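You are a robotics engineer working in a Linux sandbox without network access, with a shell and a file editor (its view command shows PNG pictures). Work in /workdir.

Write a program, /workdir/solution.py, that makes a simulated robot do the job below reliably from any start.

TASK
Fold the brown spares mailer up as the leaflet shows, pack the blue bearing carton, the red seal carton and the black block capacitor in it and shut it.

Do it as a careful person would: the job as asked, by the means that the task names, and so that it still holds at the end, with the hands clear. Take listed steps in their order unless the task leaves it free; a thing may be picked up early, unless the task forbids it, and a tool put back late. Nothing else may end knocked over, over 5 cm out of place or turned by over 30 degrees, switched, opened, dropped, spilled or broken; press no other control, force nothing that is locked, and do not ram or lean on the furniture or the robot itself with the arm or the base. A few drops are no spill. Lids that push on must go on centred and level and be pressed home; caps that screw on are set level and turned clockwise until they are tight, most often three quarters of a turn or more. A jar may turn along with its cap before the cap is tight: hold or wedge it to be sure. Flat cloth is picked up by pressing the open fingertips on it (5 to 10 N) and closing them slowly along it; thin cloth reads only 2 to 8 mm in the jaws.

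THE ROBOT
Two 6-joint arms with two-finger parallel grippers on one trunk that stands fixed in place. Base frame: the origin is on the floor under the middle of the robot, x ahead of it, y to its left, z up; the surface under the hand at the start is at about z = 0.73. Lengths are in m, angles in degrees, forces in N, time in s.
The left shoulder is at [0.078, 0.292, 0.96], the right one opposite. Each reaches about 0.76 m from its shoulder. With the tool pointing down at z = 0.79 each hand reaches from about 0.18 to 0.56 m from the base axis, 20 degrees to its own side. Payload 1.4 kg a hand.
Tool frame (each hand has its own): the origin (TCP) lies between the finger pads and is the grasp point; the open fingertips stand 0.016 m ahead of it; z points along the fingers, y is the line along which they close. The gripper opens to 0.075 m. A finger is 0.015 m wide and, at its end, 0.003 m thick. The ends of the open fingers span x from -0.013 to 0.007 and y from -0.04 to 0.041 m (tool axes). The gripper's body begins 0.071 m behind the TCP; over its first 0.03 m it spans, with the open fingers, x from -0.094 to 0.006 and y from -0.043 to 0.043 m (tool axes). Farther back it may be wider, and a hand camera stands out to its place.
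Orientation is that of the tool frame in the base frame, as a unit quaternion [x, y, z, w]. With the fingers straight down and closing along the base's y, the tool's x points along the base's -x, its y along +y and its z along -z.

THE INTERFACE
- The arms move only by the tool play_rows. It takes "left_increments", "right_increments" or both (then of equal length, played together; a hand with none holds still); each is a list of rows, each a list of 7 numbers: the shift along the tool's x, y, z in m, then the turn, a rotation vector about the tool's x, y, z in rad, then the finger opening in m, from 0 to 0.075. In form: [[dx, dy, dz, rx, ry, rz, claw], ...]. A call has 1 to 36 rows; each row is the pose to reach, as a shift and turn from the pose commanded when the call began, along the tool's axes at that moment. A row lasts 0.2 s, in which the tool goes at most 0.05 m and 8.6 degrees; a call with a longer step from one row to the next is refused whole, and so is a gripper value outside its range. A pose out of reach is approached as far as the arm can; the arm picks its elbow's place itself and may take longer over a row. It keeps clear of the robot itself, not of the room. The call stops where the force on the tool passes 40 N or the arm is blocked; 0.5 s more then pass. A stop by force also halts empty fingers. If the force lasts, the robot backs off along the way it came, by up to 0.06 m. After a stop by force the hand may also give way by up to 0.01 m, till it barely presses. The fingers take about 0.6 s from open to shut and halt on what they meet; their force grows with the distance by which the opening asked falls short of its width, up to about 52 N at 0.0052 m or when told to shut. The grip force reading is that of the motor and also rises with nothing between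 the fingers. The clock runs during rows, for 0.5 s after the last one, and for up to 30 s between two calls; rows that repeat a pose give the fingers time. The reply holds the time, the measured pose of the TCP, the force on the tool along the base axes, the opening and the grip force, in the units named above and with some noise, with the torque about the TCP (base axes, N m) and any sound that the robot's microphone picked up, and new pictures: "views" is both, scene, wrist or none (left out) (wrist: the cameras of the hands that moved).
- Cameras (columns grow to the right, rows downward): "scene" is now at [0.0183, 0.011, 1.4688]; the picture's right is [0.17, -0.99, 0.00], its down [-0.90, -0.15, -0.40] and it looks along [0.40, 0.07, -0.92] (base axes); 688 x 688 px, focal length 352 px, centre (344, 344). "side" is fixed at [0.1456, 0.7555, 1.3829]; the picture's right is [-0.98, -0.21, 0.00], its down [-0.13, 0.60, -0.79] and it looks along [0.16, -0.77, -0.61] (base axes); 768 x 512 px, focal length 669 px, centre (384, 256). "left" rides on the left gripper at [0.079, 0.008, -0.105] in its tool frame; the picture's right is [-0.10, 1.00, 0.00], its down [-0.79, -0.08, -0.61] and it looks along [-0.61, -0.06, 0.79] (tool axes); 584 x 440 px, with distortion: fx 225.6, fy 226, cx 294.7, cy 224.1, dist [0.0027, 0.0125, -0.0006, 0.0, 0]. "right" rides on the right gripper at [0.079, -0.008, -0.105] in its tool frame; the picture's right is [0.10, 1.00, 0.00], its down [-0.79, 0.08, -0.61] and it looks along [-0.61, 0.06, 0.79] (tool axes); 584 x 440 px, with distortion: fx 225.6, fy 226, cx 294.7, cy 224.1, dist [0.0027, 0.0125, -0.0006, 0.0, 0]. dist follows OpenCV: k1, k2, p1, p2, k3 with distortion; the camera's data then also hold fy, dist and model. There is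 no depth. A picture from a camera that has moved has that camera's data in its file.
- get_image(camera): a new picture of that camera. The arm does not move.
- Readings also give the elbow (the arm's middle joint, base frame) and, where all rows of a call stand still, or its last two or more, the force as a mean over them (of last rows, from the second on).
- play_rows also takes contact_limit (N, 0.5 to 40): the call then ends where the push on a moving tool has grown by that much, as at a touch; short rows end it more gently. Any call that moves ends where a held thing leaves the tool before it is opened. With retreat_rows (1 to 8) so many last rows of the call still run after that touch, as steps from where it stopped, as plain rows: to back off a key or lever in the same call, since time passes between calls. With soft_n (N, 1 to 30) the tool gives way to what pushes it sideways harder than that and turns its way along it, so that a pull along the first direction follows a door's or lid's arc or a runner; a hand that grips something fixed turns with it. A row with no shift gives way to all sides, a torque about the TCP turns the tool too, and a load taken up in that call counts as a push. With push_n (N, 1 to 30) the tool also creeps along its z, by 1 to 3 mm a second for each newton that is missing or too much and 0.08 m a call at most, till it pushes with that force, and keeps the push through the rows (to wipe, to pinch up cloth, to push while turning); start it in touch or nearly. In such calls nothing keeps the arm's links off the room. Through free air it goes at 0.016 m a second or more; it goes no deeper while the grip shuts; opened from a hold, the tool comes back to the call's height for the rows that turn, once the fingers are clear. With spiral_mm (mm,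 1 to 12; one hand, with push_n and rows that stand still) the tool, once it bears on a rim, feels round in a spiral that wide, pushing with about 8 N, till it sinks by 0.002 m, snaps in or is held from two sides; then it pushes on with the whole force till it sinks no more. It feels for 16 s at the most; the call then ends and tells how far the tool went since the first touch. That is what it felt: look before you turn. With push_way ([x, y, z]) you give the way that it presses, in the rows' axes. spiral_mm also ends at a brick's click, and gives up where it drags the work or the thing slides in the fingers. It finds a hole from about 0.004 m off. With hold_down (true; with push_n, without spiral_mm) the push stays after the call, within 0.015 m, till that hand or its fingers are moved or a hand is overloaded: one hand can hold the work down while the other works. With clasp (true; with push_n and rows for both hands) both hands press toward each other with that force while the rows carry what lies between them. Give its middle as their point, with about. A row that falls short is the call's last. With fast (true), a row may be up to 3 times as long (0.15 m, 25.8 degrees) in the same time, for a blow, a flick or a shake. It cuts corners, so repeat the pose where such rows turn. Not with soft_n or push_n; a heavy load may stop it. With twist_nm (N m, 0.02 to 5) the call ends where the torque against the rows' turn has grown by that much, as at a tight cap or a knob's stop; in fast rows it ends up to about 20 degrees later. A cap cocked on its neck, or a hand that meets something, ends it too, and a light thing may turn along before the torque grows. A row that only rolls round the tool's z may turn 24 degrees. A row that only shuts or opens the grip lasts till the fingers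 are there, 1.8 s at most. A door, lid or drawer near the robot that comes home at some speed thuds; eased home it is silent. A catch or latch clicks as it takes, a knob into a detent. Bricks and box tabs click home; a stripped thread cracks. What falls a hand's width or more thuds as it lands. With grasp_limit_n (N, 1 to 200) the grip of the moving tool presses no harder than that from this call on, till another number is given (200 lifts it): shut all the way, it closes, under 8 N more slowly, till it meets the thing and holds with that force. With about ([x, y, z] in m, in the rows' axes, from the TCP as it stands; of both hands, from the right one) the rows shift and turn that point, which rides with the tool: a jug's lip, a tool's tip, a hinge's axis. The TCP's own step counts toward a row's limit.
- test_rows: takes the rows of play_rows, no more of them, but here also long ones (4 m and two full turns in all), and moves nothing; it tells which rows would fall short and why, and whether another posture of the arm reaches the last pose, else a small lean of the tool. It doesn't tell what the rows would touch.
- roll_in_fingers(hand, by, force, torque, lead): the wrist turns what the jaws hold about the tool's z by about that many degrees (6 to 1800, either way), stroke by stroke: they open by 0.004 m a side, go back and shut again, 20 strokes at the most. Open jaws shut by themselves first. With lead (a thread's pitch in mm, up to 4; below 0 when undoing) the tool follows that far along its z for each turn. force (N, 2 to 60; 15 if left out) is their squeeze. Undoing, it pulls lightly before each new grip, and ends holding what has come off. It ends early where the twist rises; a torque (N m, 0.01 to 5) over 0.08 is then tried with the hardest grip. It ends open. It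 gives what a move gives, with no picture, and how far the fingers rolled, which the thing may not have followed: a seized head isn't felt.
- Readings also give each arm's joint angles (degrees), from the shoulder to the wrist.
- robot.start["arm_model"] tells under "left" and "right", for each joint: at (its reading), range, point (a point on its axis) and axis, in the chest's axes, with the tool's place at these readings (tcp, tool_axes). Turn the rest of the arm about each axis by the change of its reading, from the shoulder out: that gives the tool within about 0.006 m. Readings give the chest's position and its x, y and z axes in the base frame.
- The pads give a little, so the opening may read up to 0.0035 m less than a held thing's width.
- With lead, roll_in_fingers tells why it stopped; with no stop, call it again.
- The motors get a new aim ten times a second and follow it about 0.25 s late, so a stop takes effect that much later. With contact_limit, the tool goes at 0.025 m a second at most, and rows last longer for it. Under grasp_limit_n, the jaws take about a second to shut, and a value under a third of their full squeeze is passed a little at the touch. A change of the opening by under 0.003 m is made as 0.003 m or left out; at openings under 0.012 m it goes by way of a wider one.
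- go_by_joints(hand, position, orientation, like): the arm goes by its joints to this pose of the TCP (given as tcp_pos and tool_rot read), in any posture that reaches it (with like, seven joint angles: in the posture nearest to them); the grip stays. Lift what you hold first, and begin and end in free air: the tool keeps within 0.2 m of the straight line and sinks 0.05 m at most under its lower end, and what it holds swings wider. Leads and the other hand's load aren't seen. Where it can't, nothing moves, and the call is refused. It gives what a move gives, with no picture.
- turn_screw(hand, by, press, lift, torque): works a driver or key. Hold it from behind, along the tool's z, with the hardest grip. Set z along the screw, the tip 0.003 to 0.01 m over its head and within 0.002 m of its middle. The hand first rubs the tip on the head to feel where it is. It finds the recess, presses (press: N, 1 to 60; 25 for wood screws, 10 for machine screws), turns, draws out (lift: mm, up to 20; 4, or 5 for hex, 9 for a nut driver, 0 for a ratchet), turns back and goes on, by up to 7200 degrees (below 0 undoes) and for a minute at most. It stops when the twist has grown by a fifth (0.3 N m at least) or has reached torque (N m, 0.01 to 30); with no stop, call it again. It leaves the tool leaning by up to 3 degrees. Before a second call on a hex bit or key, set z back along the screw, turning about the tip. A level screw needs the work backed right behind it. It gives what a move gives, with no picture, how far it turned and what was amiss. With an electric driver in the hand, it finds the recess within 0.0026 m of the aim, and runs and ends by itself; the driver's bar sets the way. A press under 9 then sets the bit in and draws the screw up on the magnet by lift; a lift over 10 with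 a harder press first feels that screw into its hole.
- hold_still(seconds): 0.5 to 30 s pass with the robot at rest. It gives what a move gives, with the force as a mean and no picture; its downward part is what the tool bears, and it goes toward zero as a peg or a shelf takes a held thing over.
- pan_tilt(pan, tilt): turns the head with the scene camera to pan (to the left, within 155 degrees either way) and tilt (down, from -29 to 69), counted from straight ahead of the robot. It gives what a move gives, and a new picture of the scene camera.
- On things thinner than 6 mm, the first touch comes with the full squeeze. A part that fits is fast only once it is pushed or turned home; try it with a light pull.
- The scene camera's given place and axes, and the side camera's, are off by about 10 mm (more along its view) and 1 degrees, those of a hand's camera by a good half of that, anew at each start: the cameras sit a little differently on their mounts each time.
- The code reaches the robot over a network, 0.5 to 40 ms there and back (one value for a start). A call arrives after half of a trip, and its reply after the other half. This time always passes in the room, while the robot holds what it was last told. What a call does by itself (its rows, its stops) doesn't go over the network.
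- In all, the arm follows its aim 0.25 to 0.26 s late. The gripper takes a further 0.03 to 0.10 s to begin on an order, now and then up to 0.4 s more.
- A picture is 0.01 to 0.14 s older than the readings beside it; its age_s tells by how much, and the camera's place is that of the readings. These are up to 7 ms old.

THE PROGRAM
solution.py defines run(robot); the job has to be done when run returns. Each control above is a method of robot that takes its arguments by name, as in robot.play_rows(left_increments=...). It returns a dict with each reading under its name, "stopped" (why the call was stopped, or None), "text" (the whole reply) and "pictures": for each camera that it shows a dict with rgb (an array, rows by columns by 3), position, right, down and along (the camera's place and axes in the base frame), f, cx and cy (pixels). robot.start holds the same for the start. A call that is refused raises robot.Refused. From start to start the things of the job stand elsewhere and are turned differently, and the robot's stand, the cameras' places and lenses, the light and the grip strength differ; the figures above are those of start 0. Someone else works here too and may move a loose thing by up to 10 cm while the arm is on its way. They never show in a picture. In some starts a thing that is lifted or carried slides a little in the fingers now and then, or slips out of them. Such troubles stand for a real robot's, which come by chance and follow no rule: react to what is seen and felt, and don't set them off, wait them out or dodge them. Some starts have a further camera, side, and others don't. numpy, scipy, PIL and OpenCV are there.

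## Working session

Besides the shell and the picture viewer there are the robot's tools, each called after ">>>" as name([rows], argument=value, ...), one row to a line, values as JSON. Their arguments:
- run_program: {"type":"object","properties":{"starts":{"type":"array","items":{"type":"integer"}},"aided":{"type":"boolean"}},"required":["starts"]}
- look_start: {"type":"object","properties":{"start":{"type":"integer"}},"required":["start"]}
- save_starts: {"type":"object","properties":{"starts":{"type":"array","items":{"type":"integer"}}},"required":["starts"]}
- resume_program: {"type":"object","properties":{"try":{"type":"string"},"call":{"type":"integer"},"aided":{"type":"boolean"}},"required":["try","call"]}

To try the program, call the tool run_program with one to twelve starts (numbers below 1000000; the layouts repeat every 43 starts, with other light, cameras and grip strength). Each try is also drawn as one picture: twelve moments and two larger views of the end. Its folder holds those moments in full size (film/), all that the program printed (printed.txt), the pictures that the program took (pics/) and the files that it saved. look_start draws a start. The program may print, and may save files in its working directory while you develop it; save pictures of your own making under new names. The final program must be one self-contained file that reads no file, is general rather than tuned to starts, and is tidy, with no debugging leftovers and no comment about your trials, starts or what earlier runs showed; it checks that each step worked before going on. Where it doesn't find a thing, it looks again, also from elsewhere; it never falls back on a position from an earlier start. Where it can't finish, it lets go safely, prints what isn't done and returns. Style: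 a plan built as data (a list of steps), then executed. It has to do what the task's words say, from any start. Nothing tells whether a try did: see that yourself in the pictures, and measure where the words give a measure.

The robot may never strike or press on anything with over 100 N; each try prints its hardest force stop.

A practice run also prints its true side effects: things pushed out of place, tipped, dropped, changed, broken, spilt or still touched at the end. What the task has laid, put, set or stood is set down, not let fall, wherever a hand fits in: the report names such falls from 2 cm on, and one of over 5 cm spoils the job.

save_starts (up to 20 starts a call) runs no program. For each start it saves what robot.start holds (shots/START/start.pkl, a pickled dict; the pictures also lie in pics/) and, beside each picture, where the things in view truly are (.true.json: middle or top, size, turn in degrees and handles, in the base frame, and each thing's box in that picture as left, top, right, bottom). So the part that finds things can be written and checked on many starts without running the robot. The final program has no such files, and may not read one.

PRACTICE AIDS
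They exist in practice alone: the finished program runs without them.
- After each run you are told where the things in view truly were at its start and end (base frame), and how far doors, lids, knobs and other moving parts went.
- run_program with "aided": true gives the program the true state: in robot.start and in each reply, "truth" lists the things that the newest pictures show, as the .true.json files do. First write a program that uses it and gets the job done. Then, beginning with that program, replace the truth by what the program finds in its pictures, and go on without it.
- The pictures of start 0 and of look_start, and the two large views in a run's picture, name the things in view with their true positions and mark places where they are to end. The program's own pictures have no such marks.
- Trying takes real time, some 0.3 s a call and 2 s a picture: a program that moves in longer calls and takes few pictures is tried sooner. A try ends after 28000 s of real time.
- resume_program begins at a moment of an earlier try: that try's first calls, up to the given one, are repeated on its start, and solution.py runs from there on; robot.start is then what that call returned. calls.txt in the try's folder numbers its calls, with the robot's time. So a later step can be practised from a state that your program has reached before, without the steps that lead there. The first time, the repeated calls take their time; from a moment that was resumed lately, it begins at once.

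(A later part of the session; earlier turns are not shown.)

```bash
cd /workdir; head -70 runs/046_start29/printed.txt | cut -c1-260; ls runs/046_start29 runs/046_start29/film; cat dev/e23.py
```

```text
  >> heard click
223 drag  | 0.38 0.003 0.731 -94.0 0 | l[-92  -4  12][-1 -1 12] r[86 -4 15][ 2 -2  7] 
229 turned  | 0.386 0.002 0.731 -59.0 0 | l[-289   40  199][1 1 0] r[ 171 -239  200][0 1 0] 
pick blue bearing carton 0 0 [  8.  71.  46.  63.  90. -10.]
0.0439 9.3
235 in  | 0.313 -0.1 0.731 -31.0 0 | l[-35 145   6][-1  0  0] r[  49 -167  200][0 0 0] 
  >> left hand out of reach, approached as far as the arm can row 12 (row 12: the arm would meet the robot's body; short by 0.014 m and 0.0 degrees)
  >> heard thud, thud
STOP None [('left hand out of reach, approached as far as the arm can', "row 12 (row 12: the arm would meet the robot's body; short by 0.014 m and 0.0 degrees)")]
  >> left hand out of reach, approached as far as the arm can row 12 (row 12: the arm would meet the robot's body; short by 0.014 m and 0.0 degrees)
  >> heard thud, thud
238 out  | 0.13 -0.31 0.053 -145.0 90 | l[-193 -177  106][1 0 0] r[-138   46  200][0 0 1] 
[-361. -153.    8.] (23.0, 0)
pick red seal carton 0 0 [ -1.  69.  50.  61.  90. -29.]
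0.0373 12.7
  >> left hand out of reach, approached as far as the arm can row 21 (row 21: the arm would meet the other arm; short by 0.026 m and 5.0 degrees)
STOP None [('left hand out of reach, approached as far as the arm can', 'row 21 (row 21: the arm would meet the other arm; short by 0.026 m and 5.0 degrees)')]
  >> left hand out of reach, approached as far as the arm can row 1 (row 1: the arm would meet the other arm; short by 0.012 m and 1.0 degrees)
STOP None [('left hand out of reach, approached as far as the arm can', 'row 1 (row 1: the arm would meet the other arm; short by 0.012 m and 1.0 degrees)')]
  >> left hand out of reach, approached as far as the arm can row 1 (row 1: the arm would meet the other arm; short by 0.012 m and 1.0 degrees)
244 in  | 0.13 -0.31 0.053 -145.0 90 | l[-272  -76   98][0 0 0] r[-138   46  201][0 0 0] 
  >> left hand out of reach, approached as far as the arm can row 1 (row 1: the arm would meet the other arm; short by 0.029 m and 2.0 degrees)
STOP None [('left hand out of reach, approached as far as the arm can', 'row 1 (row 1: the arm would meet the other arm; short by 0.029 m and 2.0 degrees)')]
  >> left hand out of reach, approached as far as the arm can row 1 (row 1: the arm would meet the other arm; short by 0.029 m and 2.0 degrees)
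247 out  | 0.13 -0.31 0.053 -145.0 90 | l[-272  -75  100][ 0 -1  0] r[-138   46  201][0 0 0] 
[-262.  -72.   10.] (144.0, 0)
  >> left hand out of reach, approached as far as the arm can row 12 (row 12: the arm would meet the robot's body; short by 0.016 m and 0.0 degrees)
STOP None [('left hand out of reach, approached as far as the arm can', "row 12 (row 12: the arm would meet the robot's body; short by 0.016 m and 0.0 degrees)")]
253 turned  | 0.13 -0.31 0.053 -145.0 90 | l[-448 -396  199][ 1  0 -2] r[-138   46  201][0 0 0] 
pick black block capacitor 38 0 [  8.  71.  48.  37. 121.  50.]
0.0 41.5
pick black block capacitor 45 30 [ -1.  74.  49.  14. 103.  13.]
0.0343 6.6
  >> right hand out of reach, approached as far as the arm can row 23 (row 23: the arm would meet the robot's body; short by 0.032 m and 3.0 degrees)
STOP None [('right hand out of reach, approached as far as the arm can', "row 23 (row 23: the arm would meet the robot's body; short by 0.032 m and 3.0 degrees)")]
  >> right hand out of reach, approached as far as the arm can row 1 (row 1: the arm would meet the robot's body; short by 0.012 m and 2.0 degrees)
STOP None [('right hand out of reach, approached as far as the arm can', "row 1 (row 1: the arm would meet the robot's body; short by 0.012 m and 2.0 degrees)")]
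  >> right hand out of reach, approached as far as the arm can row 1 (row 1: the arm would meet the robot's body; short by 0.012 m and 2.0 degrees)
266 in  | 0.13 -0.31 0.053 -145.0 90 | l[-448 -395  199][1 0 0] r[ -8  86 102][ 0  0 -1] 
  >> heard thud
  >> right hand out of reach, approached as far as the arm can row 1 (row 1: the arm would meet the robot's body; short by 0.026 m and 5.0 degrees)
STOP None [('right hand out of reach, approached as far as the arm can', "row 1 (row 1: the arm would meet the robot's body; short by 0.026 m and 5.0 degrees)")]
  >> right hand out of reach, approached as far as the arm can row 1 (row 1: the arm would meet the robot's body; short by 0.026 m and 5.0 degrees)
269 out  | 0.129 -0.309 0.053 -145.0 90 | l[-448 -394  199][1 0 0] r[ -9  87 102][0 0 0] 
[  50.  101. -718.] (66.0, 0)
  >> right hand out of reach, approached as far as the arm can row 1 (row 1: the arm would meet the robot's body; short by 0.017 m and 6.0 degrees)
STOP None [('right hand out of reach, approached as far as the arm can', "row 1 (row 1: the arm would meet the robot's body; short by 0.017 m and 6.0 degrees)")]
273 turned  | 0.129 -0.309 0.053 -145.0 90 | l[-448 -394  199][-1 -1 -1] r[-464  -64  105][ 1  0 -1] 
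  >> right hand out of reach, approached as far as the arm can row 11 (row 11: the arm would meet the robot's body; short by 0.019 m and 4.0 degrees)
STOP None [('right hand out of reach, approached as far as the arm can', "row 11 (row 11: the arm would meet the robot's body; short by 0.019 m and 4.0 degrees)")]
  >> left hand out of reach, approached as far as the arm can row 12 (row 12: the arm would meet the other arm; short by 0.02 m and 5.0 degrees)
STOP None [('left hand out of reach, approached as far as the arm can', 'row 12 (row 12: the arm would meet the other arm; short by 0.02 m and 5.0 degrees)')]
277 tuck held  | 0.129 -0.309 0.053 -145.0 90 | l[-254 -152  225][ 0  0 -1] r[-163  -45   65][0 0 0] 
  >> left hand out of reach, approached as far as the arm can row 1 (row 1: the arm would meet the other arm; short by 0.01 m and 3.0 degrees)
STOP None [('left hand out of reach, approached as far as the arm can', 'row 1 (row 1: the arm would meet the other arm; short by 0.01 m and 3.0 degrees)')]
  >> left hand out of reach, approached as far as the arm can row 1 (row 1: the arm would meet the other arm; short by 0.01 m and 3.0 degrees)
279 tuck twisted  | 0.129 -0.309 0.053 -145.0 90 | l[-244 -145  223][ 0 -1 -1] r[-163  -45   65][-1  0  0] 
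  >> left hand out of reach, approached as far as the arm can row 1 (row 1: the arm would meet the other arm; short by 0.022 m and 7.0 degrees)
STOP None [('left hand out of reach, approached as far as the arm can', 'row 1 (row 1: the arm would meet the other arm; short by 0.022 m and 7.0 degrees)')]
  >> the right forearm leant on something, up to 16 N 
  >> the right forearm leant on something, up to 46 N 
  >> hardest press of base, trunk or arm so far 45 N
STOP stopped in row 5 (left hand): the force on the tool passed its limit at 47 N (the readings are from after the stop) (hand on the other arm); the commanded pose is now the measured one []
  >> the right forearm leant on something, up to 46 N 
  >> hardest press of base, trunk or arm so far 45 N
283 tuck rest  | 0.129 -0.309 0.053 -145.0 90 | l[-281 -121  228][-5 -3  2] r[-151  -40   63][-4  2  2] 
  >> the right forearm leant on something, up to 6 N 
  >> hardest press of base, trunk or arm so far 45 N
  >> right hand out of reach, approached as far as the arm can row 5 (row 5: the arm would meet the other arm; short by 0.019 m and 4.0 degrees)
  >> the right forearm leant on something, up to 37 N 
runs/046_start29:
calls.txt
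film
film.png
log.pkl
pics
printed.txt
solution.py

runs/046_start29/film:
00_369s.png
01_399s.png
02_429s.png
03_458s.png
04_491s.png
05_511s.png
06_516s.png
07_522s.png
08_527s.png
09_532s.png
10_538s.png
11_550s.png
def run(robot):
    b=resumed(robot,'044_start29',219); J=Job(b); J.only=('lid','tuck','wl','wr'); h='left'; T=b.meas(h)
    J.go(h,(None,0.),grasp_limit_n=8,hold=2); J.go(h,load(h,pose(p=(0,0,-.004))@T,(0,0,-8),TIPM),v=.02,hold=2); J.look('drag'); J.leave_wall(-1)
    J.turn(1,-58); J.pack(-1,'blue bearing carton',-49); J.pack(-1,'red seal carton',-2)
    J.take_wall(-1); J.turn(-1,-122); J.pack(1,'black block capacitor',47)
    J.take_wall(1); J.turn(1,-90,keep=True); J.go('right',J.wall_pose(1,0,6)); J.tuck_twist(-1); J.leave_wall(1); J.look()
    J.twist(); J.squeeze(50); J.let_wings(50); J.tuck_in(-1); J.press(-1); b.call('hold_still',seconds=10); J.look('later')
```

```bash
cd /workdir; cat dev/lib0.py dev/kin.py
```

```text
import numpy as np, os, sys, time, pickle
from scipy.spatial.transform import Rotation as Rot
np.set_printoptions(precision=4,suppress=True,linewidth=200)
def rx(a): return Rot.from_euler('x',a,degrees=True).as_matrix()
def ry(a): return Rot.from_euler('y',a,degrees=True).as_matrix()
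def rz(a): return Rot.from_euler('z',a,degrees=True).as_matrix()
def pose(R=np.eye(3),p=(0,0,0)):
    T=np.eye(4);T[:3,:3]=R;T[:3,3]=p;return T
inv=np.linalg.inv
DOWN=np.diag([-1.,1,-1])
TIP=np.array([0,0,0.016])
def tip_pose(R,p): return pose(R,np.array(p)-R@TIP)
class Bot:
    def __init__(s,robot):
        s.robot=robot; s.r=robot.start; s.log=[]; s.n=0
        s.cmd={h:s.meas(h) for h in('left','right')}
        s.claw={h:min(0.075,s.r[h+'_opening']) for h in s.cmd}
        s.truth={}
        s.note()
    def note(s):
        if 'truth' in s.r: s.truth={t['name'].replace('brown spares mailer','m'):t for t in s.r['truth']}
    def meas(s,h): return pose(Rot.from_quat(s.r[h+'_tool_rot']).as_matrix(),s.r[h+'_tcp_pos'])
    def tip(s,h): return (s.meas(h)@[*TIP,1])[:3]
    def call(s,name,**kw):
        new=getattr(s.robot,name)(**kw); s.r={**s.r,**new} if name=='get_image' else new; s.n+=1; s.note()
        [print('  >>',k,v) for k,v in s.r.items() if not any(q in k for q in('left_','right_','chest','head','joints allow','truth','text','pictures','stopped','taken','stops so','arm_model')) and k!='t']
        s.log.append((name,{k:v for k,v in kw.items()},{k:v for k,v in s.r.items() if k not in('pictures',)},{h:T.copy() for h,T in s.cmd.items()}))
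        s.save(); return s.r
    def move(s,left=None,right=None,v=0.15,w=35,hold=0,**kw):
        paths={h:p for h,p in(('left',left),('right',right)) if p is not None}
        paths={h:([p] if not isinstance(p,list) else p) for h,p in paths.items()}
        paths={h:[(q if isinstance(q,tuple) else (q,None)) for q in p] for h,p in paths.items()}
        N=max(len(p) for p in paths.values()); seq={h:[] for h in paths}
        cur={h:(s.cmd[h],s.claw[h]) for h in paths}
        for i in range(N):
            n=1;seg={}
            for h,p in paths.items():
                T,c=p[min(i,len(p)-1)]; A,c0=cur[h]
                if T is None:T=A
                if c is None:c=c0
                d=T[:3,3]-A[:3,3]; rv=Rot.from_matrix(A[:3,:3].T@T[:3,:3]).as_rotvec()
                n=max(n,int(np.ceil(np.linalg.norm(d)/(v*.2)-1e-6)),int(np.ceil(np.degrees(np.linalg.norm(rv))/(w*.2)-1e-6)))
                seg[h]=(A,d,rv,c0,c); cur[h]=(T,c)
            for h,(A,d,rv,c0,c) in seg.items():
                for k in range(1,n+1): seq[h].append((pose(A[:3,:3]@Rot.from_rotvec(rv*k/n).as_matrix(),A[:3,3]+d*k/n),c0+(c-c0)*k/n))
        for h in seq: seq[h]+= [seq[h][-1]]*hold
        L=len(next(iter(seq.values()))); views=kw.pop('views',None)
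        for a in range(0,L,36):
            args=dict(kw)
            for h in seq:
                I=inv(s.cmd[h]); rows=[]
                for T,c in seq[h][a:a+36]:
                    D=I@T; rows.append([*map(float,D[:3,3]),*map(float,Rot.from_matrix(D[:3,:3]).as_rotvec()),float(np.clip(c,0,.075))])
                args[h+'_increments']=rows; s.cmd[h],s.claw[h]=seq[h][a:a+36][-1]
            if views and a+36>=L: args['views']=views
            s.call('play_rows',**args)
            far=[(k,v) for k,v in s.r.items() if 'out of reach' in k]
            if s.r['stopped'] or far:
                print('STOP',s.r['stopped'],far)
                for h in seq: s.cmd[h]=s.meas(h)
                break
        return s.r
    def show(s,h,tag=''):
        M=s.meas(h);C=s.cmd[h]
        print(f"{s.n} t{s.r['t']} {tag} {h[0]} tip",(s.tip(h)*1000).round(1),'err',((M[:3,3]-C[:3,3])*1000).round(1),np.degrees(Rot.from_matrix(M[:3,:3]@C[:3,:3].T).as_rotvec()).round(1),'F',s.r[h+'_force'],'op',s.r[h+'_opening'])
    def angles(s):
        print('   ',{n[2:]:t['now'] for n,t in s.truth.items() if 'now' in t and abs(t['now'])>.4}, (s.truth['m']['centre'],s.truth['m']['yaw'],s.truth['m']['tilt']) if 'm' in s.truth else '')
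    def box(s):
        m=s.truth['m']; return pose(rz(m['yaw']),[*m['centre'][:2],0.73])
    def save(s): pickle.dump((s.log,s.cmd,s.claw),open('log.pkl','wb'))
def unit(v): v=np.array(v,float); return v/np.linalg.norm(v)
def frame(z,x):
    z=unit(z); x=np.array(x,float); x=unit(x-z*(x@z)); return np.column_stack([x,np.cross(z,x),z])
def sind(a): return np.sin(np.radians(a))
def cosd(a): return np.cos(np.radians(a))
def tp(B,p,z,x): return B@tip_pose(frame(z,x),np.array(p)/1e3)
def resumed(robot,run,n):
    b=Bot(robot); log=pickle.load(open(f'/workdir/runs/{run}/log.pkl','rb'))[0][:n]; b.cmd=log[-1][3]; b.log=log; b.n=n
    for name,kw,r,c in log:
        for h in b.claw:
            if h+'_increments' in kw: b.claw[h]=kw[h+'_increments'][-1][6]
        if 'truth' in r: b.truth={t['name'].replace('brown spares mailer','m'):t for t in r['truth']}
    return b
SIGN={'left':1,'right':-1}
LO=np.array([-148,-88,2,-88,2,-118.]);HI=np.array([173,118,175,88,178,118.])
def ik(h,T):
    s=SIGN[h]; x,z=T[:3,0],T[:3,2]
    W=T[:3,3]-0.1663*z-0.0442*x
    d=W-np.array([0.06,0.3*s,0.96]); a=np.arctan2(d[1],d[0])
    e=np.array([np.cos(a),np.sin(a),0]); n=np.array([-np.sin(a),np.cos(a),0])
    u=np.array([z@e,z[2]]); u/=np.linalg.norm(u)+1e-12
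    r,k=np.hypot(d[0],d[1])-0.02-0.0739*u[0],d[2]-0.0739*u[1]
    L=np.hypot(r,k); A,B=0.264,0.2523
    c=(L*L-A*A-B*B)/(2*A*B); el=np.arccos(np.clip(c,-1,1))
    q2=np.arctan2(r,k)-np.arctan2(B*np.sin(el),A+B*np.cos(el))
    q3=np.degrees(el)+13.76
    q4=(np.degrees(np.arctan2(u[0],u[1]))%360)-np.degrees(q2)-q3
    q5=90+s*np.degrees(np.arcsin(np.clip(z@n,-1,1)))
    a5=np.cross(n,z); a5/=np.linalg.norm(a5)+1e-12
    q6=np.degrees(np.arctan2(np.cross(a5,x)@z,a5@x))
    return np.array([-s*np.degrees(a),np.degrees(q2),q3,q4,q5,-s*q6]),L
def fk(h,q):
    s=SIGN[h]; a=-s*q[0]; up=np.array([0,0,1.])
    e=np.array([cosd(a),sind(a),0]); n=np.cross(up,e)
    way=lambda t: sind(t)*e+cosd(t)*up
    O=np.array([0.06,0.3*s,0.96]); S=O+0.02*e; E=S+0.264*way(q[1]); J=E+0.2523*way(q[1]+q[2]-13.76)
    u=way(q[1]+q[2]+q[3]); W=J+0.0739*u; a5=np.cross(n,u)
    z=cosd(s*(q[4]-90))*u+sind(s*(q[4]-90))*n
    x=cosd(-s*q[5])*a5+sind(-s*q[5])*np.cross(z,a5)
    T=pose(np.column_stack([x,np.cross(z,x),z]),W+0.1663*z+0.0442*x)
    return T,np.array([O,S,E,J,W,W]),np.array([-s*up,n,n,n,-s*a5,-s*z])
def jac(h,q,p):
    T,P,A=fk(h,q); return np.cross(A,p-P).T,A.T
KJ=np.array([330,360,450,16,14,11.])
def press(h,T,F):
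    q=ik(h,T)[0]; Jv=jac(h,q,(T@[*TIP,1])[:3])[0]
    return fk(h,q+np.degrees(Jv.T@F/KJ))[0]
def load(h,T,F,off):
    q=ik(h,T)[0]; Jv=jac(h,q,(T@[*(np.array(off)/1e3),1])[:3])[0]
    return fk(h,q+np.degrees(Jv.T@np.array(F,float)/KJ))[0]
def fp(B,p,z,x,off):
    R=frame(z,x); return B@pose(R,np.array(p)/1e3-R@np.array(off)/1e3)
def at(B,p,R,off=(0,0,16)): return B@pose(R,np.array(p)/1e3-R@np.array(off)/1e3)
def Rh(s,lean=0,az=0,roll=0):
    "s=+1 right side of the box; lean toward azimuth az (0 outward, 90 toward the robot); roll 0 = camera toward the robot, 90 = camera outward"
    d=np.array([s*cosd(az),-sind(az),0]); ax=np.cross([0,0,1.],d)
    return Rot.from_rotvec(np.radians(lean)*ax).as_matrix()@rz(s*roll)@frame((0,0,-1),(0,-1,0))
```

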